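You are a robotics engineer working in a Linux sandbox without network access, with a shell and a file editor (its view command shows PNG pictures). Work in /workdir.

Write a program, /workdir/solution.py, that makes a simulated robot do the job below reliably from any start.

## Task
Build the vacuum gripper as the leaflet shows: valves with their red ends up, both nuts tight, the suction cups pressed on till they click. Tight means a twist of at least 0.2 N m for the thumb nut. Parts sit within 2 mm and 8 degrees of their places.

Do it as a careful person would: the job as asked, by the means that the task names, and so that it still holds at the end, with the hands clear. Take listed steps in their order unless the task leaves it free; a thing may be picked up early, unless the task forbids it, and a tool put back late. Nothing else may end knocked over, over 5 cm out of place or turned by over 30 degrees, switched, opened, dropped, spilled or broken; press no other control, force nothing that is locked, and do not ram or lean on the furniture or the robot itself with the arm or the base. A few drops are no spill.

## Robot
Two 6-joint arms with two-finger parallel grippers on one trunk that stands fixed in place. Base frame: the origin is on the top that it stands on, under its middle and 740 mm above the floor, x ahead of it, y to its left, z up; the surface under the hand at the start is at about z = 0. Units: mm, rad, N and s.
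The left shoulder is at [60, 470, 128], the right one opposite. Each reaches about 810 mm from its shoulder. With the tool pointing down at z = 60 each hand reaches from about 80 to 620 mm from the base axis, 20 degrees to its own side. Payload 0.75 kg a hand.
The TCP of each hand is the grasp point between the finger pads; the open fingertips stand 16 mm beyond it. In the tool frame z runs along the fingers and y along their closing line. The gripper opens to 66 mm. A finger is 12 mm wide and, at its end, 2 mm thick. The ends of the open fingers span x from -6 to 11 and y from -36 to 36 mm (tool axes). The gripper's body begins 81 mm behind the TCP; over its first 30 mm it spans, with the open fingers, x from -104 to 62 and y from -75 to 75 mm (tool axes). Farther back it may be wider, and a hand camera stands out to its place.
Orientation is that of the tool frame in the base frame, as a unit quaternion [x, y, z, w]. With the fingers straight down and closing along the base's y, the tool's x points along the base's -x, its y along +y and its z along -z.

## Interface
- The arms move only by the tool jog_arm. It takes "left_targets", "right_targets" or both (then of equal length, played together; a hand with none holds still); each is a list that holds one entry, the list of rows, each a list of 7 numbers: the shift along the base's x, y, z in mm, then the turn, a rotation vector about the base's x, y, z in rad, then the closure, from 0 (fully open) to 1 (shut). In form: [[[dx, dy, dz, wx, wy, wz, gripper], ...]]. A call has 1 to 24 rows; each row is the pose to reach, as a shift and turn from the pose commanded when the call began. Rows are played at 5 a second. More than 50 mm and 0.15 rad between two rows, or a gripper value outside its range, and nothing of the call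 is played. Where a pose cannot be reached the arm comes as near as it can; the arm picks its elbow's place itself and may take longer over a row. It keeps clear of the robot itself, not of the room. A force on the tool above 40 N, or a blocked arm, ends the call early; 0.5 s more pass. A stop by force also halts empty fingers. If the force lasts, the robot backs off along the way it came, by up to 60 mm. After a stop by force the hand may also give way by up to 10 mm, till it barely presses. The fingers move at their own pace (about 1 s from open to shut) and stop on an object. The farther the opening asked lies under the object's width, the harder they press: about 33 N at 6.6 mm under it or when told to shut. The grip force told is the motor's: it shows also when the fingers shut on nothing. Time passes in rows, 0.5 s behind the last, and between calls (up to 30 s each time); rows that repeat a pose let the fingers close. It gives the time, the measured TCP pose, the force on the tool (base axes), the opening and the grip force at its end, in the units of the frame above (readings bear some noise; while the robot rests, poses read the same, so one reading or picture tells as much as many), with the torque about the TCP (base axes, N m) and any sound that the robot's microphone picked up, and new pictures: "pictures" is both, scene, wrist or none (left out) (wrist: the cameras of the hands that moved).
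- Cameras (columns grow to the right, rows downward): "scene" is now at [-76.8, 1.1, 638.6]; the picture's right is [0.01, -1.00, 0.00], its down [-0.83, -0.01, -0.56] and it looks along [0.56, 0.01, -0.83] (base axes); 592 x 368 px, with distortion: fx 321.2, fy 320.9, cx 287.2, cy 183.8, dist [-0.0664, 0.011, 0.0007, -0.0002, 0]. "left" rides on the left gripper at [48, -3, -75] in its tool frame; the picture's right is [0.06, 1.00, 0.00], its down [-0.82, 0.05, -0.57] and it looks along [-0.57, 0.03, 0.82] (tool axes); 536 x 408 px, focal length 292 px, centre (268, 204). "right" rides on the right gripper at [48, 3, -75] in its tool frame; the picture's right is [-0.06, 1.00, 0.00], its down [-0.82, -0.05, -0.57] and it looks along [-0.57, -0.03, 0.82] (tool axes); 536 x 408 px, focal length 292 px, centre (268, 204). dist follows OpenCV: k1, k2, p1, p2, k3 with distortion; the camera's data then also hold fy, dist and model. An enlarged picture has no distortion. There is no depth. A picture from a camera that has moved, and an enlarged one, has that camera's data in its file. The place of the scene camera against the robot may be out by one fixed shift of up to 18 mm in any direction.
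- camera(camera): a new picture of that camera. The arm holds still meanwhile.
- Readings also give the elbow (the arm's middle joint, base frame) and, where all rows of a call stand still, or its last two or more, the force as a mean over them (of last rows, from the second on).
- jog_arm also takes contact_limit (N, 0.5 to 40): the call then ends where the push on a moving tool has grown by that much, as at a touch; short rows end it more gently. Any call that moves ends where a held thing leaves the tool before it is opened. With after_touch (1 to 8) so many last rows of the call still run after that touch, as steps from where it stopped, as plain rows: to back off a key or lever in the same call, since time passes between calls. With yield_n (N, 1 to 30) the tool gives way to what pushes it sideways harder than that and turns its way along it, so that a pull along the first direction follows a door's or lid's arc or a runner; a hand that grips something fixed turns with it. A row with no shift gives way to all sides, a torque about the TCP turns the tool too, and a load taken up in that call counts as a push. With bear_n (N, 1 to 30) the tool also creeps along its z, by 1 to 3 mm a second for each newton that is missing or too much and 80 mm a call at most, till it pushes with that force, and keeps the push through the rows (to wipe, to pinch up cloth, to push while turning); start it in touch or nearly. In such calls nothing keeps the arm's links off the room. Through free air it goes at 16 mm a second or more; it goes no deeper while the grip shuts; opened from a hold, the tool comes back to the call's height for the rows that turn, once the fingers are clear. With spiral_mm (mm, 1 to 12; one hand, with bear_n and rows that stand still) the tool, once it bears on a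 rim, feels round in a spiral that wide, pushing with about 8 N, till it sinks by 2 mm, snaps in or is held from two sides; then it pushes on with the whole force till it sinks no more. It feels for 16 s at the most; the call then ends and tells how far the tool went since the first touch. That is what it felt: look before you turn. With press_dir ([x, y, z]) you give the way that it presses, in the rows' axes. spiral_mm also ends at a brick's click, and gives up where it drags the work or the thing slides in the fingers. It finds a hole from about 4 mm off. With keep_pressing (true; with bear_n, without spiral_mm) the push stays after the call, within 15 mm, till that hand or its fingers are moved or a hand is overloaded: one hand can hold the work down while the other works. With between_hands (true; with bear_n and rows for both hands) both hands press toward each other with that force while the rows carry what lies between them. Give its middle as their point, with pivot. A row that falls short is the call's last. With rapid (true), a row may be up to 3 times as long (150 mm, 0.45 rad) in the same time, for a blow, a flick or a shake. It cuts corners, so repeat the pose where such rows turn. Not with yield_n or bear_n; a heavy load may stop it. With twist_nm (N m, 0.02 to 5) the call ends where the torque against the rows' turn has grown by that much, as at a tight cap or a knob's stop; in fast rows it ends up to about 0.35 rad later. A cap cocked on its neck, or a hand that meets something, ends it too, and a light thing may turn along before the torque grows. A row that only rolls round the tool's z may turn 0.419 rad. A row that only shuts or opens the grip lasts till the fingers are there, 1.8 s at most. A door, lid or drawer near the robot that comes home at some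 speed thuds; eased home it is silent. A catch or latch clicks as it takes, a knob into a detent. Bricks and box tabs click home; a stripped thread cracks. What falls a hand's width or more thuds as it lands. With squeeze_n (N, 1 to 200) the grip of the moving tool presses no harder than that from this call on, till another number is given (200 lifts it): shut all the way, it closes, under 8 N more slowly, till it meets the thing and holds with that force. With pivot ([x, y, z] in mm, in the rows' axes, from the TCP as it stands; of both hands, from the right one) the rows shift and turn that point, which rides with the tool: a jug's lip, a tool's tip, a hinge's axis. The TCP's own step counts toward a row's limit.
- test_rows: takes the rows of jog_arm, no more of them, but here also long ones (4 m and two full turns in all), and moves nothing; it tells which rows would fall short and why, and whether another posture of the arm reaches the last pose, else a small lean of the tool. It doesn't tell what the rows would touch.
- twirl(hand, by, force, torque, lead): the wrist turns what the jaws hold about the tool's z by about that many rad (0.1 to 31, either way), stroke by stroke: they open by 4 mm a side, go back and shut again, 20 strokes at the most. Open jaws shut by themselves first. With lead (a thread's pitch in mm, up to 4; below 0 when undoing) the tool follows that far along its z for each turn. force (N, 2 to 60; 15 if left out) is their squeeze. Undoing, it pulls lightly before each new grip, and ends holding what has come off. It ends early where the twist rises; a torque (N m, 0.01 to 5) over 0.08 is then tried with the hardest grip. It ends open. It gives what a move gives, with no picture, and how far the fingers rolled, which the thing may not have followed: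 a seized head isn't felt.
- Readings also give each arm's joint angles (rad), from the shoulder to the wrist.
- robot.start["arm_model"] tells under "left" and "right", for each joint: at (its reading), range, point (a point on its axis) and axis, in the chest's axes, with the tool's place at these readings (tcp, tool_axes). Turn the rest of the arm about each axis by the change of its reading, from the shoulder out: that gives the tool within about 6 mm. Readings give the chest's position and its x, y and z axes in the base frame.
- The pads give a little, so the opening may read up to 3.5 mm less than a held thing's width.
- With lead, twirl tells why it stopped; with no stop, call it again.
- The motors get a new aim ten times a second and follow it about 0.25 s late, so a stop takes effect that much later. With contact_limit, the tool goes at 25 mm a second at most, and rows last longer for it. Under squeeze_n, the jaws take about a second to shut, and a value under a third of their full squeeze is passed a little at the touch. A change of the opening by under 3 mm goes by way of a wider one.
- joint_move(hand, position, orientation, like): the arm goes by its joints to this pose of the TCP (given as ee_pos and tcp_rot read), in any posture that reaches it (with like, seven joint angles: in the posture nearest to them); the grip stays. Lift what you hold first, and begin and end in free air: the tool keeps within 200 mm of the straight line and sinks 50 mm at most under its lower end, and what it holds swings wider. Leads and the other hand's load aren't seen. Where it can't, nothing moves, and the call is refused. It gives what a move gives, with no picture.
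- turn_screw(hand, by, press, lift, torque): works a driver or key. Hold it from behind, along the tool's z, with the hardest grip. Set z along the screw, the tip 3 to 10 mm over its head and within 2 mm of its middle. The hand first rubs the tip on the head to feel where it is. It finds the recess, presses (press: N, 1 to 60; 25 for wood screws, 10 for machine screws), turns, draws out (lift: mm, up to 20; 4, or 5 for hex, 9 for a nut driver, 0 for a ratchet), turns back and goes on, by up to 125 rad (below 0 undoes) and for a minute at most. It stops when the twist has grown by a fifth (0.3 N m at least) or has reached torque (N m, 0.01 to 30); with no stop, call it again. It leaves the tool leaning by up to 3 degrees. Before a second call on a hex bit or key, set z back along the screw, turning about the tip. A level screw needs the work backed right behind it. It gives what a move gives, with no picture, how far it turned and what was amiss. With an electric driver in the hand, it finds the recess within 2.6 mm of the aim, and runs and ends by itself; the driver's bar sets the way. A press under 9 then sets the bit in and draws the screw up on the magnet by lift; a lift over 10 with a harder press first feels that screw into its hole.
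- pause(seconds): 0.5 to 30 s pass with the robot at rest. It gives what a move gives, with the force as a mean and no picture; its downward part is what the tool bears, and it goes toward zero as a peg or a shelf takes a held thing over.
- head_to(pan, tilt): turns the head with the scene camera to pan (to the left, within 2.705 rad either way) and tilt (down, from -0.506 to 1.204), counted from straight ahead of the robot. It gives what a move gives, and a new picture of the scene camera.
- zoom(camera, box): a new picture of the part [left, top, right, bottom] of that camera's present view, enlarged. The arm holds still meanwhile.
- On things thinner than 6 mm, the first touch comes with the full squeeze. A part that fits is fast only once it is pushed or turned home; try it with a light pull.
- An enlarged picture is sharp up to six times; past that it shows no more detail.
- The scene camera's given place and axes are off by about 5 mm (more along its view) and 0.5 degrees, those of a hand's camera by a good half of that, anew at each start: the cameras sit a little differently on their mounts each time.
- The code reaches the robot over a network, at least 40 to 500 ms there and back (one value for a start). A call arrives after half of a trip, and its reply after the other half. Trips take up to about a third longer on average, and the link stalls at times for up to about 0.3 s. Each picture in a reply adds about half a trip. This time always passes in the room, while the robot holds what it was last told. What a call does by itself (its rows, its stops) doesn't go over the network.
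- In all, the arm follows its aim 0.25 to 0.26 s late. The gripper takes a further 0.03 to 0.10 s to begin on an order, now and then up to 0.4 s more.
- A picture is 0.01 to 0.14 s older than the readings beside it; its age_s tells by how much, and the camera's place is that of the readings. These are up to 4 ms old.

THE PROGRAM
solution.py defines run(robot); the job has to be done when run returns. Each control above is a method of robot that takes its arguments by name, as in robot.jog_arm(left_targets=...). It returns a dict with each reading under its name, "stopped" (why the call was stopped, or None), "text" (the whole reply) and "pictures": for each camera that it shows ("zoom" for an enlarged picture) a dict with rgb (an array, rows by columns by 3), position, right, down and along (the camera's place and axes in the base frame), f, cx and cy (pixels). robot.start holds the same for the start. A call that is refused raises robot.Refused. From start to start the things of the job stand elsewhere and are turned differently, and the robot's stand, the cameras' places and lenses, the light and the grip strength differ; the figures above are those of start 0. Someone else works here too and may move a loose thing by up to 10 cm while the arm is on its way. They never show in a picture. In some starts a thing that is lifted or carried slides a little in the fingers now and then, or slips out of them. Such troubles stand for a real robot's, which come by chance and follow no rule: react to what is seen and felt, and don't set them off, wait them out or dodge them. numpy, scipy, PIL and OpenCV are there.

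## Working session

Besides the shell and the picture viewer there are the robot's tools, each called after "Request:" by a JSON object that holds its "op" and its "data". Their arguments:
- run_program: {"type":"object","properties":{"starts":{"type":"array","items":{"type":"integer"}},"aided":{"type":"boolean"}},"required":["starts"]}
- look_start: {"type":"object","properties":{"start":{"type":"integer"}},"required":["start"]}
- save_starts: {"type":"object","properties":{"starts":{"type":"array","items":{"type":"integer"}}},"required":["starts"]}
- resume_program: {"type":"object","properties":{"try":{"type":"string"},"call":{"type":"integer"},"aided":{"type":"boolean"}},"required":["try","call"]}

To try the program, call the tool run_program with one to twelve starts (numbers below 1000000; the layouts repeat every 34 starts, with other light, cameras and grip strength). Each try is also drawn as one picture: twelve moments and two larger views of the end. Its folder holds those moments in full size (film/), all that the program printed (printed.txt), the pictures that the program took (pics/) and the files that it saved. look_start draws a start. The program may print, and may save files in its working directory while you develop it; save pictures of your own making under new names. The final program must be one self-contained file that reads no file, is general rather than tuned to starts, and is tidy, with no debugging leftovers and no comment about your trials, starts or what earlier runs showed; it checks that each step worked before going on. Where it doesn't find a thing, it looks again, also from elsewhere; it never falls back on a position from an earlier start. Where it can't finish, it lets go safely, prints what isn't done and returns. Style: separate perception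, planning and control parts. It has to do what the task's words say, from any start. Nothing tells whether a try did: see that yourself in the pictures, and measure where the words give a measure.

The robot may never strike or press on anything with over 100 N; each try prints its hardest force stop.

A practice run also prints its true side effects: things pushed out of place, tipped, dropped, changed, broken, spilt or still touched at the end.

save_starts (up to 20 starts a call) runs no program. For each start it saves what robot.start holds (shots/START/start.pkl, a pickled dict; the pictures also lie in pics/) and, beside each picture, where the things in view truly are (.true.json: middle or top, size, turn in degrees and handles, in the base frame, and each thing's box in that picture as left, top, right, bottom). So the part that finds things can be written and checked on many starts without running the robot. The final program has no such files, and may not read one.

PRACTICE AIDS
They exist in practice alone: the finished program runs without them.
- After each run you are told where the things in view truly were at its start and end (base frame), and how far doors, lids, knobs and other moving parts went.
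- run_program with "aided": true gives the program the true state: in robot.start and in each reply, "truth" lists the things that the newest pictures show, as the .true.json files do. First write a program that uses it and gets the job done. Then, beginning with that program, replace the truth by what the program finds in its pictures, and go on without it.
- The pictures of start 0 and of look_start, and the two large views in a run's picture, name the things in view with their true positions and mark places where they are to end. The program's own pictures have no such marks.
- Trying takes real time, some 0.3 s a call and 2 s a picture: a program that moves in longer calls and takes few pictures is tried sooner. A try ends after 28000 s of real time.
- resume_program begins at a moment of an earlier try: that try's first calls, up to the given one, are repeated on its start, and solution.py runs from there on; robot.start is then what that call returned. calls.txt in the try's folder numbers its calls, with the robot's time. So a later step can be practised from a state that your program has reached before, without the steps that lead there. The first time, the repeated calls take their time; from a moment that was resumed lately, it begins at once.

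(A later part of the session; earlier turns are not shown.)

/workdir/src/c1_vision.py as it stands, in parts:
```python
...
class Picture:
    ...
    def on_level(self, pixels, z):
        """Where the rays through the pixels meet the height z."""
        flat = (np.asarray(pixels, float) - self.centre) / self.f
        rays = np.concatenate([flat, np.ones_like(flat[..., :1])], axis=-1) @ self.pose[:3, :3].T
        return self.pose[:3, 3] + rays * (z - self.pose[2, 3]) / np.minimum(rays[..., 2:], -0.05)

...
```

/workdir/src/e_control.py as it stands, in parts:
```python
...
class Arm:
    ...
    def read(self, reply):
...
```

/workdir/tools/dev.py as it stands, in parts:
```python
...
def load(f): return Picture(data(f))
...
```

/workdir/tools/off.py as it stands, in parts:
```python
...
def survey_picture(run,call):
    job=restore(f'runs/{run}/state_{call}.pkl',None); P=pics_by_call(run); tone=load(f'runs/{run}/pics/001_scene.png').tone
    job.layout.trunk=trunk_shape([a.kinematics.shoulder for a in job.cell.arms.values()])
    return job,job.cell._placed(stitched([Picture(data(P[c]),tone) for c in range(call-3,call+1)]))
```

```bash
cd /workdir && cat src/f_job.py tools/harness.py tools/off.py tools/ed.py tools/lg.sh tools/dev.py
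```

```text
class Assembler:
    """Carries out the leaflet's steps, and picks up the thread again after a setback."""
    MOST_SETBACKS = 8       # for one seat
    MOST_ACTIONS = 45       # for one seat
    MOST_TRIES = 5          # to seat a part in one hold
    FULL_TWIST = 0.3        # N m on a nut, beyond the wrist's friction
    LEAST_TWIST = 0.22
    NUT_OPENING = NUT.widths[0] + 11

    def __init__(self, robot):
        self.robot = robot
        self.cell = Cell(robot)
        self.layout = self.cell.layout
        self.in_doubt = True        # whether the layout has to be surveyed anew
        self.slack_nuts = []        # the arm and the seat of each nut that isn't tight yet
        self.last_seen = None       # where a part was when it was last at hand

    def run(self):
        progress, actions, setbacks = 0, 0, 0
        while self.undone() and actions < self.MOST_ACTIONS and setbacks < self.MOST_SETBACKS:
            try:
                self.act()
            except (Setback, self.robot.Refused) as trouble:
                print(f"Setback: {trouble}")
                trace("SETBACK", trouble, [(t["name"], t["centre"], t["tilt"]) for t in NOW["truth"] or [] if t["tilt"] > 10])
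                self.in_doubt, setbacks = True, setbacks + 1
            actions += 1
            if len(self.layout.filled) > progress:
                progress, actions, setbacks = len(self.layout.filled), 0, 0
            checkpoint(self)
        self.leave()
        print("Not done: " + ", ".join(self.undone()) if self.undone() else "The gripper is built.")

    def undone(self):
        return (["tightening a nut"] * len(self.slack_nuts)
                + [seat.kind.name for seat in self.layout.open_seats()])

    def act(self):
        """Does the next thing that is due."""
        for arm in self.cell.arms.values():
            self.check_grip(arm)
        carrier = next((arm for arm in self.cell.arms.values() if arm.load), None)
        if self.in_doubt:
            self.cell.survey()
            self.in_doubt = False
        elif carrier:
            self.deliver(carrier)
        elif self.slack_nuts:
            self.screw_down(*self.slack_nuts[0])
        else:
            self.fetch(self.layout.open_seats()[0].kind)

    def leave(self):
        """Puts down what is still in a hand, and takes the hands away."""
        for arm in self.cell.arms.values():
            for _ in range(4):
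                try:
                    self.check_grip(arm)
                    if arm.load:
                        arm.load.may_seat = False
                        self.deliver(arm)
                    else:
                        self.cell.park(arm)
                except (Setback, self.robot.Refused) as trouble:
                    print(f"Setback: {trouble}")

    def check_grip(self, arm):
        """Notices a part that has left the fingers or shifted in them, and opens empty fingers."""
        load = arm.load
        if load and arm.opening < 2.5:
            print(f"Setback: a {load.part.kind.name} has slipped out of the {arm.name} hand")
            trace("LOST", load.part.kind.name, arm.tool[:3, 3])
            arm.load, self.last_seen, self.in_doubt = None, arm.tool[:3, 3], True
        elif load and abs(arm.opening - load.opening) > 2.0:
            load.may_seat = False
        if arm.load is None and arm.closure == 1:
            arm.open_to(arm.opening + 12)

    # ---- taking a part

    def fetch(self, kind):
        """Goes for a part of a kind. If it isn't as it was last seen, that is only noted."""
        cell, layout = self.cell, self.layout
        parts = [part for part in layout.loose if part.kind is kind]
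        if not parts:
            return cell.search(kind, layout.assembly[:3, 3] if self.last_seen is None
                               else self.last_seen)
        for part in parts:
            if part.is_astray and not part.seen_closely:
                self.last_seen = part.middle
                height = part.middle[2] + (65 if kind in SMALL_KINDS else 110)
                return cell.inspect(part, cell.view_of(part.middle, height))
        plan = plan_next_pickup(cell.models, layout, kind)
        arm, self.last_seen = cell.arms[plan.arm], plan.part.middle
        trace("FETCH", kind.name, plan.arm, "tilt %.0f" % np.degrees(plan.hold.tilt), plan.hold.width, plan.part.rest, plan.part.middle.round(), "seat", plan.seat.pose[:2, 3])
        arm.set_opening(FULL_OPENING)
        cell.travel(arm, shifted(plan.source @ plan.hold.tool, HOVER * UP))
        part = cell.inspect(plan.part, arm.look())
        source = min(like_poses(kind, part.pose),
                     key=lambda pose: length(difference(pose, plan.source)[3:]))
        change = difference(source, plan.source)
        trace("   seen", change * [1, 1, 1, 57, 57, 57], part.rest, part.score)
        if length(change[:3]) < 8 and length(change[3:]) < 0.25:
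            self.take(arm, part, source, plan.hold, plan.seat)

    def take(self, arm, part, source, hold, seat):
        kind, goal = part.kind, source @ hold.tool
        arm.set_opening(hold.width + 2 * FINGER_GAP)
        arm.move(shifted(goal, 20 * UP))
        arm.settle(shifted(goal, 20 * UP), 1.5, 4.0)
        arm.move(goal, 8.0)
        arm.settle(goal, 1.0 if kind is NUT else 1.5, 1.2)
        x, _, z, _, turn, _ = difference(inverse(arm.tool) @ goal, np.eye(4))
        if arm.height_over(goal) > 4 or not arm.grip(kind.squeeze, hold.width):
            raise Setback(f"the fingers don't get hold of a {kind.name}")
        trace("   gripped", arm.opening, np.array([x, z, turn * 57]))
        self.layout.loose.remove(part)
        held = pose_of((x, 0, z), (0, turn, 0)) @ inverse(hold.tool)
        arm.load = Load(Part(kind, source), seat, goal, held, hold.width, arm.opening)
        if kind not in SMALL_KINDS:
            arm.rise(30, 8.0)
            self.cell.locate_assembly(self.cell.close_up(), self.layout.assembly[:3, 3])

    # ---- putting it in its place

    def deliver(self, arm):
        """Takes the part in a hand to its seat or, if the hold won't do for that, to the bench.
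        If the pictures there call for more than a small correction, that is only noted."""
        cell, layout, load = self.cell, self.layout, arm.load
        kind = load.part.kind
        load.tries += 1
        load.may_seat &= load.tries <= self.MOST_TRIES
        to_seat, target = plan_placing(cell.models, arm.name, layout, load, arm.joints[5])
        seat = load.seat if to_seat else None
        planned = target @ inverse(load.held)
        trace("DELIVER", kind.name, "seat" if seat else "bench", target[:3, 3].round(), "lean %.0f" % np.degrees(lean_of(target)), "tool %.0f" % (180 - np.degrees(lean_of(planned))), load.tries)
        cell.travel(arm, shifted(planned, (seat.entry + 13 if seat else 25) * UP))
        picture = arm.look()
        held = find_held(picture, kind, arm.tool, load.held)
        load.held = load.held if held is None else held
        if arm.opening < 2.5:
            return
        if seat and kind in SMALL_KINDS:
            picture.cover(kind.shape, arm.tool @ load.held, 4)
            target = shifted(target, cell.locate_assembly(picture, target[:3, 3]))
        goal = target @ inverse(load.held)
        change = difference(goal, planned)
        if load.tries < 2 * self.MOST_TRIES and (length(change[:3]) > 5 or length(change[3:]) > 0.07):
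            return
        if seat is None:
            self.put_down(arm, goal, target)
        elif kind is NUT:
            self.start_nut(arm, goal, seat)
        elif kind in (LARGE_CUP, SMALL_CUP):
            self.press_on(arm, goal, seat)
        elif kind in SMALL_KINDS:
            self.insert(arm, goal, seat)
        else:
            self.lay_on(arm, target, seat)

    def let_go(self, arm):
        load, arm.load = arm.load, None
        self.last_seen = arm.tool[:3, 3]
        arm.open_to(max(load.width, arm.opening) + 2 * RELEASE_GAP)
        arm.rise(HOVER)

    def put_down(self, arm, goal, target):
        kind = arm.load.part.kind
        arm.settle(shifted(goal, 12 * UP), 2.0, 3.0)
        arm.lower(goal, 0.0, 5.0)
        self.let_go(arm)
        self.layout.loose.append(Part(kind, target))

    def insert(self, arm, goal, seat):
        """Lowers a cartridge or a valve into its pocket."""
        arm.settle(shifted(goal, (seat.entry + 4) * UP))
        if arm.lower(goal, 0.8, 10.0, 4.0) < seat.entry / 2:
            self.let_go(arm)
            self.confirm(arm, seat)

    def press_on(self, arm, goal, seat):
        """Presses a cup onto its nipple until it clicks."""
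        arm.settle(shifted(goal, (seat.entry + 4) * UP))
        arm.lower(goal, -5.0, 18.0)
        if arm.clicked:
            self.let_go(arm)
            self.confirm(arm, seat)

    def lay_on(self, arm, target, seat):
        """Lays the gasket or the plate over the studs, by the scene camera."""
        load = arm.load
        for _ in range(2):
            arm.settle(shifted(target @ inverse(load.held), (seat.entry + 5) * UP))
            pose = find_layer(self.cell.close_up(), seat.kind, arm.tool @ load.held)
            if pose is None:
                return
            load.held = inverse(arm.tool) @ pose
        goal = target @ inverse(load.held)
        arm.settle(shifted(goal, (seat.entry + 4) * UP))
        if arm.lower(goal, 0.8, 7.0, 4.0) < seat.entry / 2:
            self.let_go(arm)
            self.confirm(arm, seat)

    def confirm(self, arm, seat):
        """Counts a seat as filled once a picture shows its part in it."""
        pose = self.layout.assembly @ seat.pose
        if seat.kind in SMALL_KINDS:
            seated = shows_seated(arm.look(), seat, self.layout) or shows_seated(
                self.cell.view_of(pose[:3, 3], pose[2, 3] + 90), seat, self.layout)
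        else:
            seated = shows_seated(self.cell.close_up(), seat, self.layout)
        trace("   seated", seated, truth_near(Part(seat.kind, pose)))
        if not seated:
            raise Setback(f"a {seat.kind.name} isn't in its place")
        self.layout.filled.append(seat)

    # ---- the nuts

    def stroke_at(self, arm, seat):
        stroke = plan_stroke(arm.model, nut_grip(self.layout, seat), self.layout.obstacles())
        if stroke is None:
            raise Setback("there is no room to turn a nut")
        return stroke

    def start_nut(self, arm, goal, seat):
        """Sets a nut on its stud and gives it its first turn under a light push."""
        stroke = self.stroke_at(arm, seat)
        arm.settle(shifted(goal, (seat.entry + 4) * UP))
        arm.move(shifted(goal, (seat.entry - 1.5) * UP), 3.0)
        trace("   nut set", difference(arm.tool, goal)[:3], arm.reply[arm.name + "_ft_force"], stroke.first, stroke.last)
        arm.load = None
        self.slack_nuts.append((arm, seat))
        arm.roll(stroke.last - arm.joints[5], goal[:3, 3] + (seat.entry - 4) * UP)
        arm.open_to(self.NUT_OPENING)

    def screw_down(self, arm, seat):
        """Runs a nut down in fast strokes with a light grip, then pulls it tight."""
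        if length(arm.tool[:3, 3] - nut_grip(self.layout, seat)) > 12:
            arm.set_opening(self.NUT_OPENING)
            self.cell.travel(arm, shifted(self.stroke_at(arm, seat).tool, HOVER * UP))
            self.cell.locate_assembly(arm.look(), nut_grip(self.layout, seat))
            arm.settle(self.stroke_at(arm, seat).tool, 1.5)
        stroke, centre = self.stroke_at(arm, seat), nut_grip(self.layout, seat)
        friction, turned = [0.05], 0.0
        while turned < 65:
            arm.roll(stroke.first - arm.joints[5], centre)
            trace("   back", arm.tool[:3, 3] - centre, "lean %.1f" % (180 - np.degrees(lean_of(arm.tool))))
            if not arm.grip(15, NUT.widths[0]):
                break
            stopped = arm.roll(stroke.last - arm.joints[5], centre - 2 * UP, twist_nm=0.12)
            turned += arm.joints[5] - stroke.first
            twist = arm.twist
            trace("   forth", arm.tool[:3, 3] - centre, "lean %.1f" % (180 - np.degrees(lean_of(arm.tool))), "turned %.1f twist %.2f" % (turned, twist), arm.reply[arm.name + "_ft_force"], arm.opening)
            arm.open_to(self.NUT_OPENING)
            if not stopped and twist < np.median(friction) + 0.12:
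                friction.append(twist)
            elif self.pull_tight(arm, seat, float(np.median(friction))):
                self.slack_nuts.pop(0)
                arm.rise(HOVER)
                return self.confirm(arm, seat)
            else:
                turned += 2.0
        self.slack_nuts.pop(0)
        raise Setback("a nut hasn't gone down its stud")

    def pull_tight(self, arm, seat, friction):
        """Tells whether a nut has become tight. Where the fingers slip before it has its full
        twist, they take it anew, and in the end a smaller margin will do."""
        best = 0.0
        for _ in range(3):
            best = max(best, self.pull(arm, seat, friction))
            if not 0.1 < best < self.FULL_TWIST:
                break
        return best > self.LEAST_TWIST

    def pull(self, arm, seat, friction):
        """Turns a nut in small steps with the hardest grip. Gives the twist that it has borne."""
        stroke = self.stroke_at(arm, seat)
        start = max(stroke.first, min(arm.joints[5], stroke.last - 1.6))
        arm.settle(stroke.tool @ upright(0, 0, 0, start - stroke.first)
                   @ pose_of((-PAD_MIDDLE / 2, 0, 0)), 1.0)
        arm.grip(200, NUT.widths[0])
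        twists, borne = [0.0], [0.0]
        while (max(borne) < self.FULL_TWIST and np.argmax(borne) > len(borne) - 7
               and arm.joints[5] < stroke.last):
            if arm.jog([np.r_[0, 0, 0, 0.07 * arm.command[:3, 2]]]):
                break
            twists.append(arm.twist - friction)
            borne.append(min(twists[-2:]))
            trace("      pull", arm.tool[:3, 3] - nut_grip(self.layout, seat), "%.3f" % arm.joints[5], arm.twist, arm.opening, arm.reply[arm.name + "_ft_force"])
        trace("   tighten", np.array(twists), friction)
        arm.open_to(self.NUT_OPENING)
        return max(borne)


def run(robot):
    Assembler(robot).run()


# ---- development harness
import os, pickle, time, traceback
np.set_printoptions(precision=2, suppress=True, linewidth=220)
LOG = open("log.txt", "w")
NOW = {"t": 0.0, "calls": 0, "truth": None, "pics": 0}


def trace(*what):
    print("%6.1f #%d" % (NOW["t"], NOW["calls"]), *[round(x, 2) if isinstance(x, float) else x for x in what], file=LOG, flush=True)


def show(name, picture, *things):
    im = picture.rgb.copy()
    for k, (shape, view) in enumerate(things):
        _, px, _ = projected_contour(picture, shape, view)
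        for (u, v), ok in zip(px, picture.shows(px)):
            if ok:
                im[int(v), int(u)] = [(255, 255, 0), (0, 255, 0), (255, 0, 255)][k % 3]
    cv2.imwrite("o_%04d_%s.jpg" % (NOW["calls"], name.replace(" ", "_")), im[..., ::-1], [cv2.IMWRITE_JPEG_QUALITY, 92])


class Counting:
    def __init__(self, robot):
        self._robot, self.start, self.Refused = robot, robot.start, robot.Refused

    def __getattr__(self, name):
        def call(**kw):
            r = getattr(self._robot, name)(**kw)
            NOW["calls"] += 1
            NOW["t"] = r.get("time_s", NOW["t"])
            NOW["truth"] = r.get("truth", NOW["truth"])
            extra = [l for l in r["text"].split("\n") if not l.startswith(("stops so far", "left_", "right_", "time_s", "chest", "head pan", "left joints", "right joints"))]
            if name not in ("camera", "zoom") and (extra or r["stopped"]):
                trace("   [%s]" % name, r["stopped"], " | ".join(extra)[:400])
            return r
        return call


Picture.__getstate__ = lambda s: {k: v for k, v in s.__dict__.items() if k not in ("rgb", "smooth", "shades", "covered")}
Picture.__copy__ = lambda s: (lambda p: (p.__dict__.update(s.__dict__), p)[1])(Picture.__new__(Picture))


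class Saver(pickle.Pickler):
    def persistent_id(self, o):
        if isinstance(o, Counting): return "robot"
        if isinstance(o, Kind): return "kind:" + o.name
        if isinstance(o, Seat) and o in SEATS: return "seat:%d" % SEATS.index(o)
        if isinstance(o, type) and o.__name__ in globals() and globals()[o.__name__] is o and o.__module__ == Part.__module__: return "class:" + o.__name__


def checkpoint(obj):
    with open("state_%d.pkl" % NOW["calls"], "wb") as f:
        Saver(f).dump((obj, NOW["calls"]))


def restore(path, robot):
    class Loader(pickle.Unpickler):
        def persistent_load(self, p):
            if p == "robot": return robot
            if p.startswith("seat:"): return SEATS[int(p[5:])]
            if p.startswith("class:"): return globals()[p[6:]]
            return next(k for k in globals().values() if isinstance(k, Kind) and k.name == p[5:])
    obj, NOW["calls"] = Loader(open(path, "rb")).load()
    return obj


def truth_near(part):
    c = part.middle
    t = min(NOW["truth"] or [], key=lambda t: length(np.array(t["centre"]) - c), default=None)
    return None if t is None else (t["name"][:9], (np.array(t["centre"]) - c).round(1).tolist(), t["tilt"])
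import os; os.chdir('/workdir')
exec(open('tools/dev.py').read())
os.chdir('/tmp'); exec(open('/workdir/tools/harness.py').read()); os.chdir('/workdir')
trace=lambda *a:print(*a); SHOWN=[]
def show(name,p,*things):
    im=p.rgb.copy()
    for k,(sh,v) in enumerate(things): overlay(p,sh,v,[(255,255,0),(0,255,0),(255,0,255)][k%3],im)
    SHOWN.append(im)
def pics_by_call(run):
    calls=[l.split() for l in open(f'runs/{run}/calls.txt')]
    calls=[int(c[0]) for c in calls if c[-1] in('camera','zoom','head_to')]
    fs=sorted([f for f in glob.glob(f'runs/{run}/pics/*.png') if not os.path.basename(f).startswith('000')],key=lambda f:int(os.path.basename(f).split('_')[0]))
    return dict(zip(calls[::-1],fs[::-1]))
def state_before(run,call):
    n=max(k for k in (int(f.split('_')[-1][:-4]) for f in glob.glob(f'runs/{run}/state_*.pkl')) if k<call)
    return restore(f'runs/{run}/state_{n}.pkl',None)
def hand_picture(run,call,job=None,opening=None):
    job=job or state_before(run,call); f=pics_by_call(run)[call]; arm=job.cell.arms[f.split('_')[-1][:-4]]
    p=Picture(data(f),load(f'runs/{run}/pics/000_{arm.name}.png').tone); m=arm.model; arm.joints=m.kinematics.solve(p.read_pose@inverse(m.read_mount)); p.pose=m.camera(arm.joints)
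    p.cover(Shape(whole_fingers((opening or arm.opening)+1)),arm.tool,4)
    return job,arm,p
def scene_picture(run,call,job=None):
    job=job or state_before(run,call); p=Picture(data(pics_by_call(run)[call]),load(f'runs/{run}/pics/001_scene.png').tone); p.pose=job.cell.scene_correction@p.read_pose
    return job,p
D=np.array([1,1,1,57,57,57])
def survey_picture(run,call):
    job=restore(f'runs/{run}/state_{call}.pkl',None); P=pics_by_call(run); tone=load(f'runs/{run}/pics/001_scene.png').tone
    job.layout.trunk=trunk_shape([a.kinematics.shoulder for a in job.cell.arms.values()])
    return job,job.cell._placed(stitched([Picture(data(P[c]),tone) for c in range(call-3,call+1)]))
def sub(p, old, new, n=1):
    p='/workdir/src/'+p; s=open(p).read(); assert s.count(old)>=1, (p, old); open(p,'w').write(s.replace(old,new) if n==0 else s.replace(old,new,n))
def btw(p, a, b, new):
    p='/workdir/src/'+p; s=open(p).read(); i=s.index(a); j=s.index(b,i) if b else len(s); open(p,'w').write(s[:i]+new+s[j:])
#!/bin/bash
# lg.sh run from to [grep -v pattern]
awk -v a=$2 -v b=$3 '{n=substr($2,2)+0} n>=a && n<=b' /workdir/runs/$1/log.txt | grep -v "${4:-lower\|back \|forth\|assembly\|refined\|pull \|in seat}" | sed 's/^ *[0-9.]* //; s/  */ /g' | cut -c1-${5:-170}
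import sys,json,pickle,glob,time; sys.path.insert(0,'tools')
exec(''.join(open(f).read() for f in sorted(glob.glob('src/*.py'))))
trace=lambda *a:0; show=lambda *a:0
from PIL import Image
from mont import mont
np.set_printoptions(precision=2,suppress=True,linewidth=200)
def data(f):
    d=json.load(open(f.replace('.png','.json'))); d['rgb']=np.array(Image.open(f).convert('RGB')); return d
def load(f): return Picture(data(f))
def overlay(p,shape,view,col=(255,255,0),im=None,r=0):
    im=p.rgb.copy() if im is None else im
    _,px,n=projected_contour(p,shape,view)
    for (u,v),ok in zip(px,p.shows(px)):
        if ok: cv2.circle(im,(int(u),int(v)),r,col,-1)
    return im
def true_pose(t):
    y=np.radians(t['yaw']); P=upright(*t['centre'][:2],t['foot_top_z'][0],y)
    return P@pose_of((0,-10,0)) if t['name']=='gripper housing' else P
```

View /workdir/v/a.png

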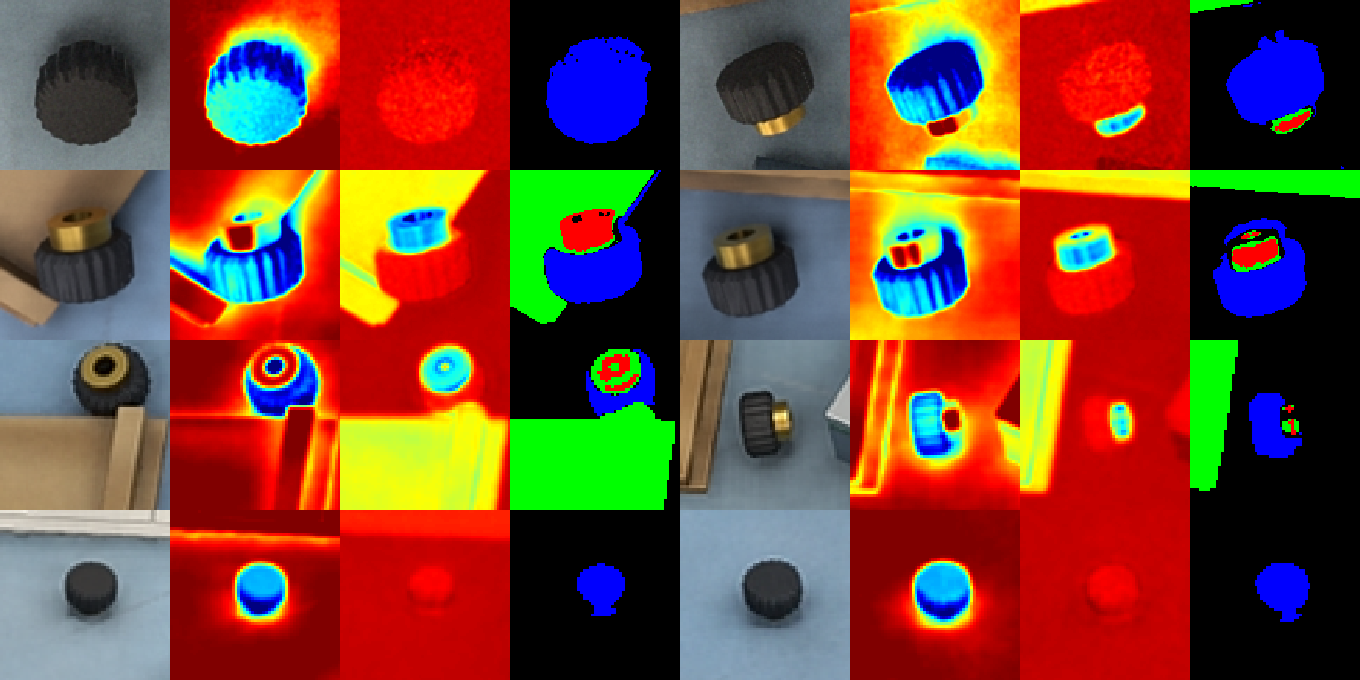

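```bash
cd /workdir && ls runs | tail -30 && ls shots && tools/lg.sh 023_start6 360 420 && echo ---- && tools/lg.sh 023_start4 280 340
```

```text
007_start6
007_start7
007_start9
008_start1
008_start6
009_start1
010_start1
011_start1
012_start1
013_start1
014_start1
015_start1
016_start1
017_start1
018_start1
019_start1
020_start1
021_start3
021_start5
022_start1
022_start3
022_start5
023_start0
023_start1
023_start2
023_start3
023_start4
023_start6
023_start7
023_start8
0
1
10
11
12
13
14
15
16
17
18
19
2
3
4
5
6
7
8
9
#378 [jog_arm] stopped in row 12 (right hand): the torque grew by the amount asked; the commanded pose is now the measured one stopped in row 12 (right hand): the torque 
#389 tighten [0. 0.11 0.02 0.1 0.26 0.26 0.34 0.36] 0.05
#392 seated True ('thumb nut', [1.8, 0.4, 0.0], 0)
#392 SETBACK no hand can take the thumb nut where it is [('thumb nut', [262.0, 117.0, 14.0], 90)]
#397 survey thu(lying)62 lar94 lar93 lar90 lar89 sma88 sma72 3 4
#399 FETCH thumb nut left tilt 0 27 upright [259. 118. 10.] seat [105. 0.]
#401 SETBACK a thumb nut isn't where it was seen [('thumb nut', [262.0, 117.0, 14.0], 90)]
#407 survey lar94 lar93 lar90 lar89 sma88 sma73 3 4
----
#285 FETCH thumb nut left tilt 0 27 upright [190. 150. 10.] seat [-105. 0.]
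#288 seen [-31.79 -24.98 0.06 0. 0. 0. ] upright 0.79
#288 FETCH thumb nut left tilt 0 27 upright [158. 125. 10.] seat [-105. 0.]
#290 seen [-0.14 0.67 0.24 -0. 0. 0. ] upright 0.76
#296 gripped 28.3 [ 0.69 -0.54 -0.14]
#296 DELIVER thumb nut seat [303. 6. 39.] lean 0 tool 0 1
#299 held thumb nut [-3.63 -0.03 3.97] [ -0. -13.82 -0. ] 69 84
#299 DELIVER thumb nut bench [215. 175. 0.] lean 0 tool 14 2
#302 held thumb nut [-1.51 0.07 -0.48] [-0. 11.09 -0. ] 58 75
#302 DELIVER thumb nut bench [215. 175. 0.] lean 0 tool 3 3
#304 held thumb nut [-0.83 0.07 -1.22] [ 0. 10.46 -0. ] 62 75
#304 DELIVER thumb nut bench [215. 175. 0.] lean 0 tool 8 4
#306 held thumb nut [ 0.06 0.03 -0.18] [ 0. -0.13 -0. ] 62 75
#312 FETCH thumb nut left tilt 0 27 upright [215. 175. 10.] seat [-105. 0.]
#314 seen [ 3.35 2.58 -0.37 -0. -0. -0. ] upright 0.71
#321 SETBACK the fingers don't get hold of a thumb nut []
#327 survey thu81 thu(lying)69 lar97 lar97 lar91 lar91 sma79 sma75 2 4
#330 [jog_arm] None right hand out of reach, approached as far as the arm can: row 17 (row 17: the arm would meet the robot's body; short by 9.0 mm and 0.105 rad)
#331 SETBACK a thumb nut isn't where it was seen []
#338 survey thu78 lar98 lar97 lar91 lar91 sma79 sma74 2 4
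#338 FETCH thumb nut right tilt 24 27 upright [ 502. -212. 10.] seat [105. 0.]
#340 seen [-6.57 1.32 1.02 0.01 -0.01 0. ] upright 1.0
```

```bash
cd /workdir && ls runs/023_start4/o_*survey* runs/023_start6/o_*survey* && python - <<'E'
import cv2, json
a=cv2.imread('runs/023_start4/o_0327_survey.jpg'); print(a.shape)
cv2.imwrite('v/a.png',a)
import glob
t=json.load(open(glob.glob('shots/4/**/*scene*.true.json',recursive=True)[0]))
for x in (t if isinstance(t,list) else t['things']): print({k:x[k] for k in x if k in('name','centre','size','foot_top_z','yaw')})
E
```

```text
runs/023_start4/o_0033_survey.jpg
runs/023_start4/o_0211_survey.jpg
runs/023_start4/o_0327_survey.jpg
runs/023_start4/o_0338_survey.jpg
runs/023_start4/o_0508_survey.jpg
runs/023_start4/o_0541_survey.jpg
runs/023_start4/o_0574_survey.jpg
runs/023_start4/o_0629_survey.jpg
runs/023_start4/o_0662_survey.jpg
runs/023_start4/o_0695_survey.jpg
runs/023_start4/o_0726_survey.jpg
runs/023_start6/o_0033_survey.jpg
runs/023_start6/o_0059_survey.jpg
runs/023_start6/o_0066_survey.jpg
runs/023_start6/o_0073_survey.jpg
runs/023_start6/o_0274_survey.jpg
runs/023_start6/o_0281_survey.jpg
runs/023_start6/o_0288_survey.jpg
runs/023_start6/o_0335_survey.jpg
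runs/023_start6/o_0397_survey.jpg
runs/023_start6/o_0407_survey.jpg
runs/023_start6/o_0433_survey.jpg
runs/023_start6/o_0464_survey.jpg
runs/023_start6/o_0495_survey.jpg
runs/023_start6/o_0526_survey.jpg
runs/023_start6/o_0557_survey.jpg
(701, 1134, 3)
{'name': 'gripper housing', 'centre': [201.0, -1.0, 24.0], 'size': [240.0, 140.0, 47.0], 'yaw': 177.0, 'foot_top_z': [0.0, 47.0]}
{'name': 'check valve', 'centre': [372.0, -24.0, 11.0], 'size': [15.0, 15.0, 22.0], 'yaw': 55.0, 'foot_top_z': [0.0, 22.0]}
{'name': 'check valve', 'centre': [357.0, 114.0, 11.0], 'size': [15.0, 15.0, 22.0], 'yaw': 91.0, 'foot_top_z': [0.0, 22.0]}
{'name': 'check valve', 'centre': [458.0, 142.0, 11.0], 'size': [15.0, 15.0, 22.0], 'yaw': 95.0, 'foot_top_z': [0.0, 22.0]}
{'name': 'check valve', 'centre': [359.0, 244.0, 11.0], 'size': [15.0, 15.0, 22.0], 'yaw': 136.0, 'foot_top_z': [0.0, 22.0]}
{'name': 'check valve', 'centre': [479.0, 25.0, 11.0], 'size': [15.0, 15.0, 22.0], 'yaw': 80.0, 'foot_top_z': [0.0, 22.0]}
{'name': 'check valve', 'centre': [459.0, 259.0, 11.0], 'size': [15.0, 15.0, 22.0], 'yaw': -36.0, 'foot_top_z': [0.0, 22.0]}
{'name': 'filter cartridge', 'centre': [322.0, 157.0, 11.0], 'size': [25.0, 25.0, 22.0], 'yaw': -31.0, 'foot_top_z': [0.0, 22.0]}
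{'name': 'ejector cartridge', 'centre': [483.0, 334.0, 11.0], 'size': [18.0, 32.0, 22.0], 'yaw': 53.0, 'foot_top_z': [0.0, 22.0]}
{'name': 'fiber gasket', 'centre': [175.0, 244.0, 16.0], 'size': [240.0, 120.0, 3.0], 'yaw': -91.0, 'foot_top_z': [14.0, 17.0]}
{'name': 'cup plate', 'centre': [304.0, -305.0, 26.0], 'size': [240.0, 120.0, 24.0], 'yaw': -91.0, 'foot_top_z': [14.0, 38.0]}
{'name': 'thumb nut', 'centre': [490.0, -65.0, 10.0], 'size': [27.0, 27.0, 20.0], 'yaw': 78.0, 'foot_top_z': [0.0, 20.0]}
{'name': 'thumb nut', 'centre': [497.0, -215.0, 10.0], 'size': [27.0, 27.0, 20.0], 'yaw': -27.0, 'foot_top_z': [0.0, 20.0]}
{'name': 'large suction cup', 'centre': [484.0, -344.0, 18.0], 'size': [42.0, 40.0, 36.0], 'yaw': 78.0, 'foot_top_z': [0.0, 36.0]}
{'name': 'large suction cup', 'centre': [138.0, -263.0, 18.0], 'size': [42.0, 40.0, 36.0], 'yaw': 62.0, 'foot_top_z': [0.0, 36.0]}
{'name': 'large suction cup', 'centre': [416.0, -342.0, 18.0], 'size': [42.0, 40.0, 36.0], 'yaw': -82.0, 'foot_top_z': [0.0, 36.0]}
```

View /workdir/v/a.png

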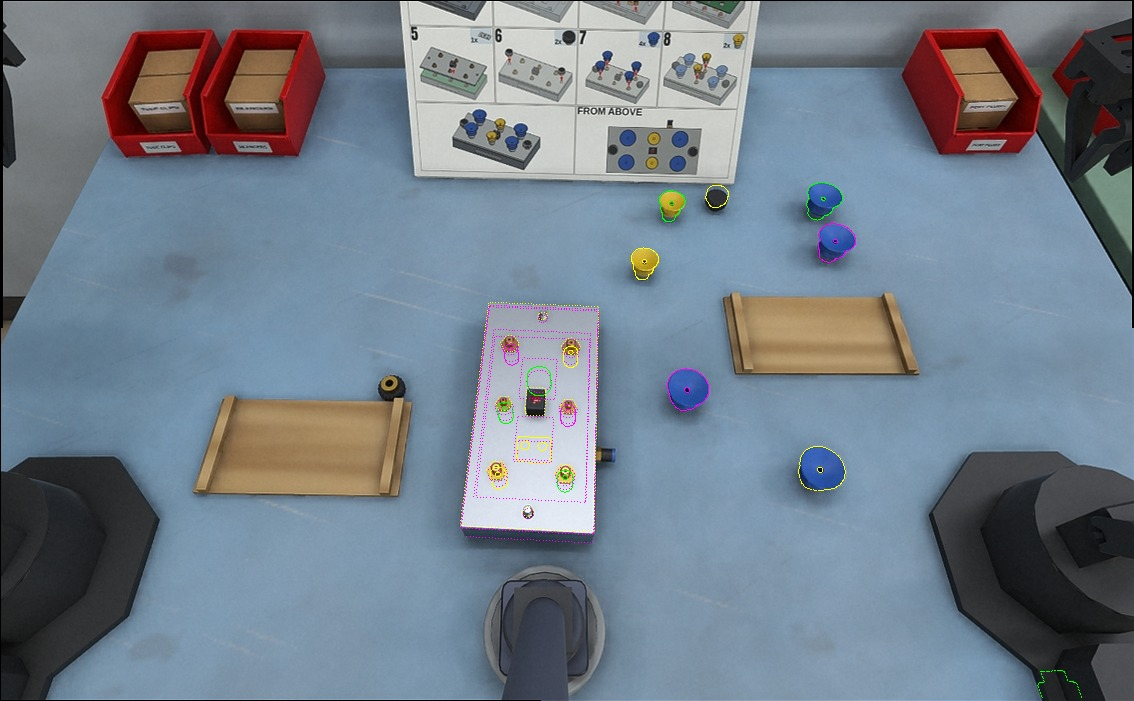

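```bash
cd /workdir && for r in 023_start1 023_start4 023_start8 022_start3 023_start6; do echo == $r; grep -n -B4 -A1 "LOST" runs/$r/log.txt | grep -v "lower\|assembly" | sed 's/  */ /g' | cut -c1-200; done; grep -h "left the tool" runs/023_*/log.txt | cut -c1-260 | head -5
```

```text
== 023_start1
124- 330.7 #210 DELIVER gasket bench [290. 256. 14.] lean 0 tool 8 1
125- 331.9 #211 [jog_arm] stopped in row 1 (left hand): the held thing left the tool; the commanded pose is now the measured one stopped in row 1 (left hand): the held thing left the tool; the command
126- 331.9 #211 SETBACK the left arm was stopped: stopped in row 1 (left hand): the held thing left the tool; the commanded pose is now the measured one []
127: 331.9 #211 LOST gasket [290.89 255.71 57.2 ]
128- 336.2 #217 survey gas96 cup93 thu91 thu90 lar97 lar93 lar93 lar90 sma75 sma73 1 4
== 023_start4
118- 285.4 #204 DELIVER gasket seat [199. 11. 30.] lean 0 tool 0 1
119- 286.6 #205 [jog_arm] stopped in row 2 (left hand): the held thing left the tool; the commanded pose is now the measured one stopped in row 2 (left hand): the held thing left the tool; the command
120- 286.6 #205 SETBACK the left arm was stopped: stopped in row 2 (left hand): the held thing left the tool; the commanded pose is now the measured one []
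121: 286.6 #205 LOST gasket [175.15 244.29 63.64]
122- 291.4 #211 survey gas98 cup99 thu80 thu74 lar98 lar97 lar91 lar91 sma79 sma74 0 4
== 023_start8
150- 368.9 #251 DELIVER cup plate seat [217. -38. 33.] lean 0 tool 0 1
151- 372.2 #252 [jog_arm] stopped in row 13 (right hand): the held thing left the tool; the commanded pose is now the measured one stopped in row 13 (right hand): the held thing left the tool; the com
152- 372.2 #252 SETBACK the right arm was stopped: stopped in row 13 (right hand): the held thing left the tool; the commanded pose is now the measured one []
153: 372.2 #252 LOST cup plate [ 275.9 -194.44 112.73]
154- 376.9 #258 survey cup95 thu79 thu77 lar92 lar92 lar90 lar88 sma70 sma53 2 4
== 022_start3
== 023_start6
 331.9 #211    [jog_arm] stopped in row 1 (left hand): the held thing left the tool; the commanded pose is now the measured one stopped in row 1 (left hand): the held thing left the tool; the commanded pose is now the measured one
 331.9 #211 SETBACK the left arm was stopped: stopped in row 1 (left hand): the held thing left the tool; the commanded pose is now the measured one []
 286.6 #205    [jog_arm] stopped in row 2 (left hand): the held thing left the tool; the commanded pose is now the measured one stopped in row 2 (left hand): the held thing left the tool; the commanded pose is now the measured one
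 286.6 #205 SETBACK the left arm was stopped: stopped in row 2 (left hand): the held thing left the tool; the commanded pose is now the measured one []
 372.2 #252    [jog_arm] stopped in row 13 (right hand): the held thing left the tool; the commanded pose is now the measured one stopped in row 13 (right hand): the held thing left the tool; the commanded pose is now the measured one
```

```bash
cd /workdir && cat > /tmp/t.py <<'E'
exec(open('/workdir/tools/off.py').read())
job,p=survey_picture('023_start4',327)
for name,pts,z in (('L board',[(222,399),(410,402),(398,496),(193,493)],0),('L rail1',[(226,396),(235,396),(207,491),(197,491)],14),('L rail2',[(395,398),(404,398),(390,493),(381,493)],14),('R board',[(724,296),(897,295),(919,374),(734,374)],0),('R rail1',[(731,293),(739,293),(750,371),(742,371)],14),('R rail2',[(882,293),(891,293),(913,371),(904,371)],14)):
    print(name,p.on_level(np.array(pts,float),z)[:,:2].round().tolist())
cv2.imwrite('v/a.png',cv2.resize(p.rgb[370:520,180:430,::-1],None,fx=4,fy=4,interpolation=cv2.INTER_CUBIC))
E
python /tmp/t.py
```

```text
L board [[224.0, 347.0], [221.0, 147.0], [120.0, 146.0], [123.0, 347.0]]
L rail1 [[220.0, 336.0], [220.0, 326.0], [120.0, 326.0], [120.0, 336.0]]
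L rail2 [[219.0, 159.0], [219.0, 150.0], [119.0, 150.0], [119.0, 159.0]]
R board [[357.0, -204.0], [359.0, -407.0], [255.0, -402.0], [254.0, -201.0]]
R rail1 [[352.0, -208.0], [352.0, -218.0], [251.0, -215.0], [251.0, -206.0]]
R rail2 [[352.0, -382.0], [352.0, -392.0], [251.0, -388.0], [251.0, -379.0]]
```

View /workdir/v/a.png

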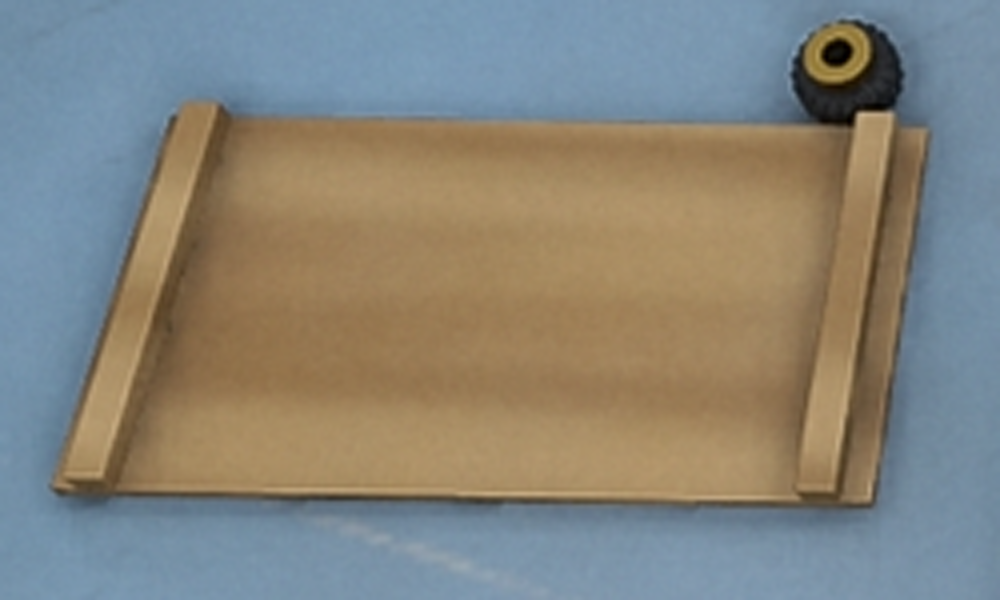

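```bash
cd /workdir && tools/lg.sh 023_start1 196 212 "lower"; echo; tools/lg.sh 023_start4 196 206 lower; echo; tools/lg.sh 023_start8 243 262 lower
```

```text
#201 in seat [ 0.61 0.6 -0.21 -0.19 -0.02 0.03] 49 63
#201 seated True ('check val', [3.5, -0.4, 0.0], 0)
#201 FETCH gasket left tilt 8 20 upright [289. 256. 14.] seat [0. 0.]
#204 refined 208 216
#204 seen [0.47 0.64 1.85 0.16 0.2 0.11] upright 0.96
#208 gripped 19.6 [-1.15 -0.58 -0.07]
#210 assembly [ 0.37 -0.48 -1.25] 0.04 596 627
#210 DELIVER gasket bench [290. 256. 14.] lean 0 tool 8 1
#211 [jog_arm] stopped in row 1 (left hand): the held thing left the tool; the commanded pose is now the measured one stopped in row 1 (left hand): the held thing left th
#211 SETBACK the left arm was stopped: stopped in row 1 (left hand): the held thing left the tool; the commanded pose is now the measured one []
#211 LOST gasket [290.89 255.71 57.2 ]

#197 in seat [-0.67 -0.76 0.07 0.01 -0.2 -0.01] 54 63
#197 seated True ('check val', [1.2, -1.2, 0.0], 0)
#197 FETCH gasket left tilt 0 20 upright [170. 246. 15.] seat [0. 0.]
#199 refined 228 236
#199 seen [ 0.09 -0.48 1.05 -0.23 0.04 0.02] upright 0.97
#202 gripped 19.6 [-0.33 -0.01 -0.04]
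#204 assembly [-0.6 0.14 -0.06] -0.05 607 624
#204 DELIVER gasket seat [199. 11. 30.] lean 0 tool 0 1
#205 [jog_arm] stopped in row 2 (left hand): the held thing left the tool; the commanded pose is now the measured one stopped in row 2 (left hand): the held thing left th
#205 SETBACK the left arm was stopped: stopped in row 2 (left hand): the held thing left the tool; the commanded pose is now the measured one []
#205 LOST gasket [175.15 244.29 63.64]

#243 in seat [ 0.95 -0.21 0.96 0.28 0.5 -0.19] 268 296
#243 seated True ('fiber gas', [-2.1, -0.9, 0.5], 0)
#243 FETCH cup plate right tilt 0 22 upright [ 235. -340. 24.] seat [0. 0.]
#246 refined 185 194
#246 seen [ 3.63 -0.32 2.53 -0.22 0.21 -0.26] upright 0.95
#249 gripped 21.7 [ 0.2 0.37 -0.06]
#251 assembly [ 0.82 -0.05 0.55] -0.23 460 480
#251 DELIVER cup plate seat [217. -38. 33.] lean 0 tool 0 1
#252 [jog_arm] stopped in row 13 (right hand): the held thing left the tool; the commanded pose is now the measured one stopped in row 13 (right hand): the held thing lef
#252 SETBACK the right arm was stopped: stopped in row 13 (right hand): the held thing left the tool; the commanded pose is now the measured one []
#252 LOST cup plate [ 275.9 -194.44 112.73]
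#258 survey cup95 thu79 thu77 lar92 lar92 lar90 lar88 sma70 sma53 2 4
#258 FETCH cup plate right tilt 0 22 upright [ 302. -293. 23.] seat [0. 0.]
#260 refined 193 200
#260 seen [ 4.42 -0.78 1.15 -0.44 0.61 -0.28] upright 0.96
```

```bash
cd /workdir && grep -h -A3 "nut set" runs/023_start*/log.txt | grep "nut set\|forth" | sed 's/^ *[0-9.]* //; s/  */ /g' | cut -c1-130; tools/lg.sh 023_start6 289 336 "lower\|refined" | head -40
```

```text
#301 nut set [0.44 0.29 7.35] [1.4, 1.1, 9.6] -2.4 2.4
#306 forth [0.01 1.45 1.87] lean 0.2 turned 4.8 twist 0.02 [1.3, 3.1, 8.0] 26.2
#358 nut set [-0.3 0.55 7.39] [-0.6, 0.6, 9.7] -2.4 2.4
#363 forth [ 2.15 -0.18 1.97] lean 0.5 turned 4.8 twist 0.01 [0.4, -0.2, 9.1] 26.2
#301 nut set [-0.14 0.51 6.98] [-0.6, -0.9, 4.5] -2.4 2.4
#306 forth [ 0.76 -0.36 1.55] lean 0.6 turned 4.8 twist 0.03 [0.3, 0.2, 7.4] 26.2
#356 nut set [0.45 0.15 6.81] [1.6, 1.3, 6.2] -2.4 2.4
#361 forth [-0.14 1.26 1.04] lean 0.5 turned 4.8 twist 0.00 [0.3, 0.5, 6.8] 26.8
#290 nut set [-0.32 -0.02 8.35] [-0.1, 1.3, 6.2] -2.4 2.4
#295 forth [-5.61 0.9 -3.5 ] lean 2.1 turned 4.8 twist 0.01 [-0.7, -1.9, 0.1] 26.0
#346 nut set [0.66 0.55 8.06] [-2.1, 3.1, 9.5] -2.4 2.4
#351 forth [-0.63 -0.47 0.87] lean 0.9 turned 4.8 twist 0.07 [-4.4, 4.7, 7.0] 26.2
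#373 nut set [1.23 0.66 7.35] [0.6, 1.8, 9.2] -2.4 -0.8
#378 forth [-1.45 0.4 3.22] lean 1.4 turned 1.6 twist 0.08 [-0.9, 4.7, 12.8] 26.2
#324 nut set [ 0.91 -0.21 8.5 ] [0.2, -1.8, 2.2] -2.4 2.4
#349 nut set [0.41 0. 6.94] [-0.1, -2.3, 7.5] -2.4 2.4
#354 forth [-0.9 4.33 -0.19] lean 0.6 turned 4.8 twist 0.07 [3.1, 6.9, 1.9] 26.1
#310 nut set [0.55 0.79 8.23] [-0.3, 1.2, 11.7] -2.4 2.4
#315 forth [2.35 0.03 1.35] lean 1.0 turned 4.8 twist 0.04 [-0.7, 0.2, 4.8] 26.2
#370 nut set [0.31 0.07 7.57] [0.8, -0.8, 7.5] -2.4 2.4
#375 forth [-0.03 1.6 1.44] lean 0.4 turned 4.8 twist 0.01 [0.9, -1.0, 10.8] 26.2
#319 nut set [-0.38 -0.4 7.19] [0.3, -1.4, 8.7] -2.4 2.4
#324 forth [-1.32 -0.61 2.08] lean 0.7 turned 4.8 twist 0.04 [-2.2, 4.2, 12.4] 26.2
#373 nut set [-0.07 -0.74 6.4 ] [0.1, -1.0, 6.6] -2.4 2.4
#378 forth [0.09 4.07 0.39] lean 0.9 turned 4.8 twist 0.06 [1.3, 5.0, 1.7] 25.8
#290 seen [ 1.59 -1.26 0.51 -0.01 -0.01 0. ] upright 1.0
#299 gripped 25.8 [ 0.47 0.08 -0.23]
#299 DELIVER thumb nut bench [115. 25. 0.] lean 0 tool 24 1
#301 held thumb nut [-0.04 0.03 0.13] [-0. -1.9 0. ] 65 66
#309 FETCH thumb nut left tilt 0 27 upright [382. 159. 10.] seat [105. 0.]
#311 seen [ 1.22 0.62 0.37 0. -0. 0. ] upright 1.0
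#317 gripped 25.8 [-0.1 0.32 -0.08]
#317 DELIVER thumb nut seat [298. 48. 39.] lean 0 tool 0 1
#320 held thumb nut [-0.01 0.02 -0.6 ] [-0. -0.28 -0. ] 54 57
#320 assembly [ 0.83 -0.99 2.71] 0.04 76 82
#324 nut set [ 0.91 -0.21 8.5 ] [0.2, -1.8, 2.2] -2.4 2.4
#327 back [2.47 0.12 5.07] lean 0.1
#328 SETBACK a nut hasn't gone down its stud [('thumb nut', [262.0, 117.0, 14.0], 90)]
#335 survey thu90 thu(lying)62 lar94 lar93 lar90 lar89 sma87 sma72 3 4
```

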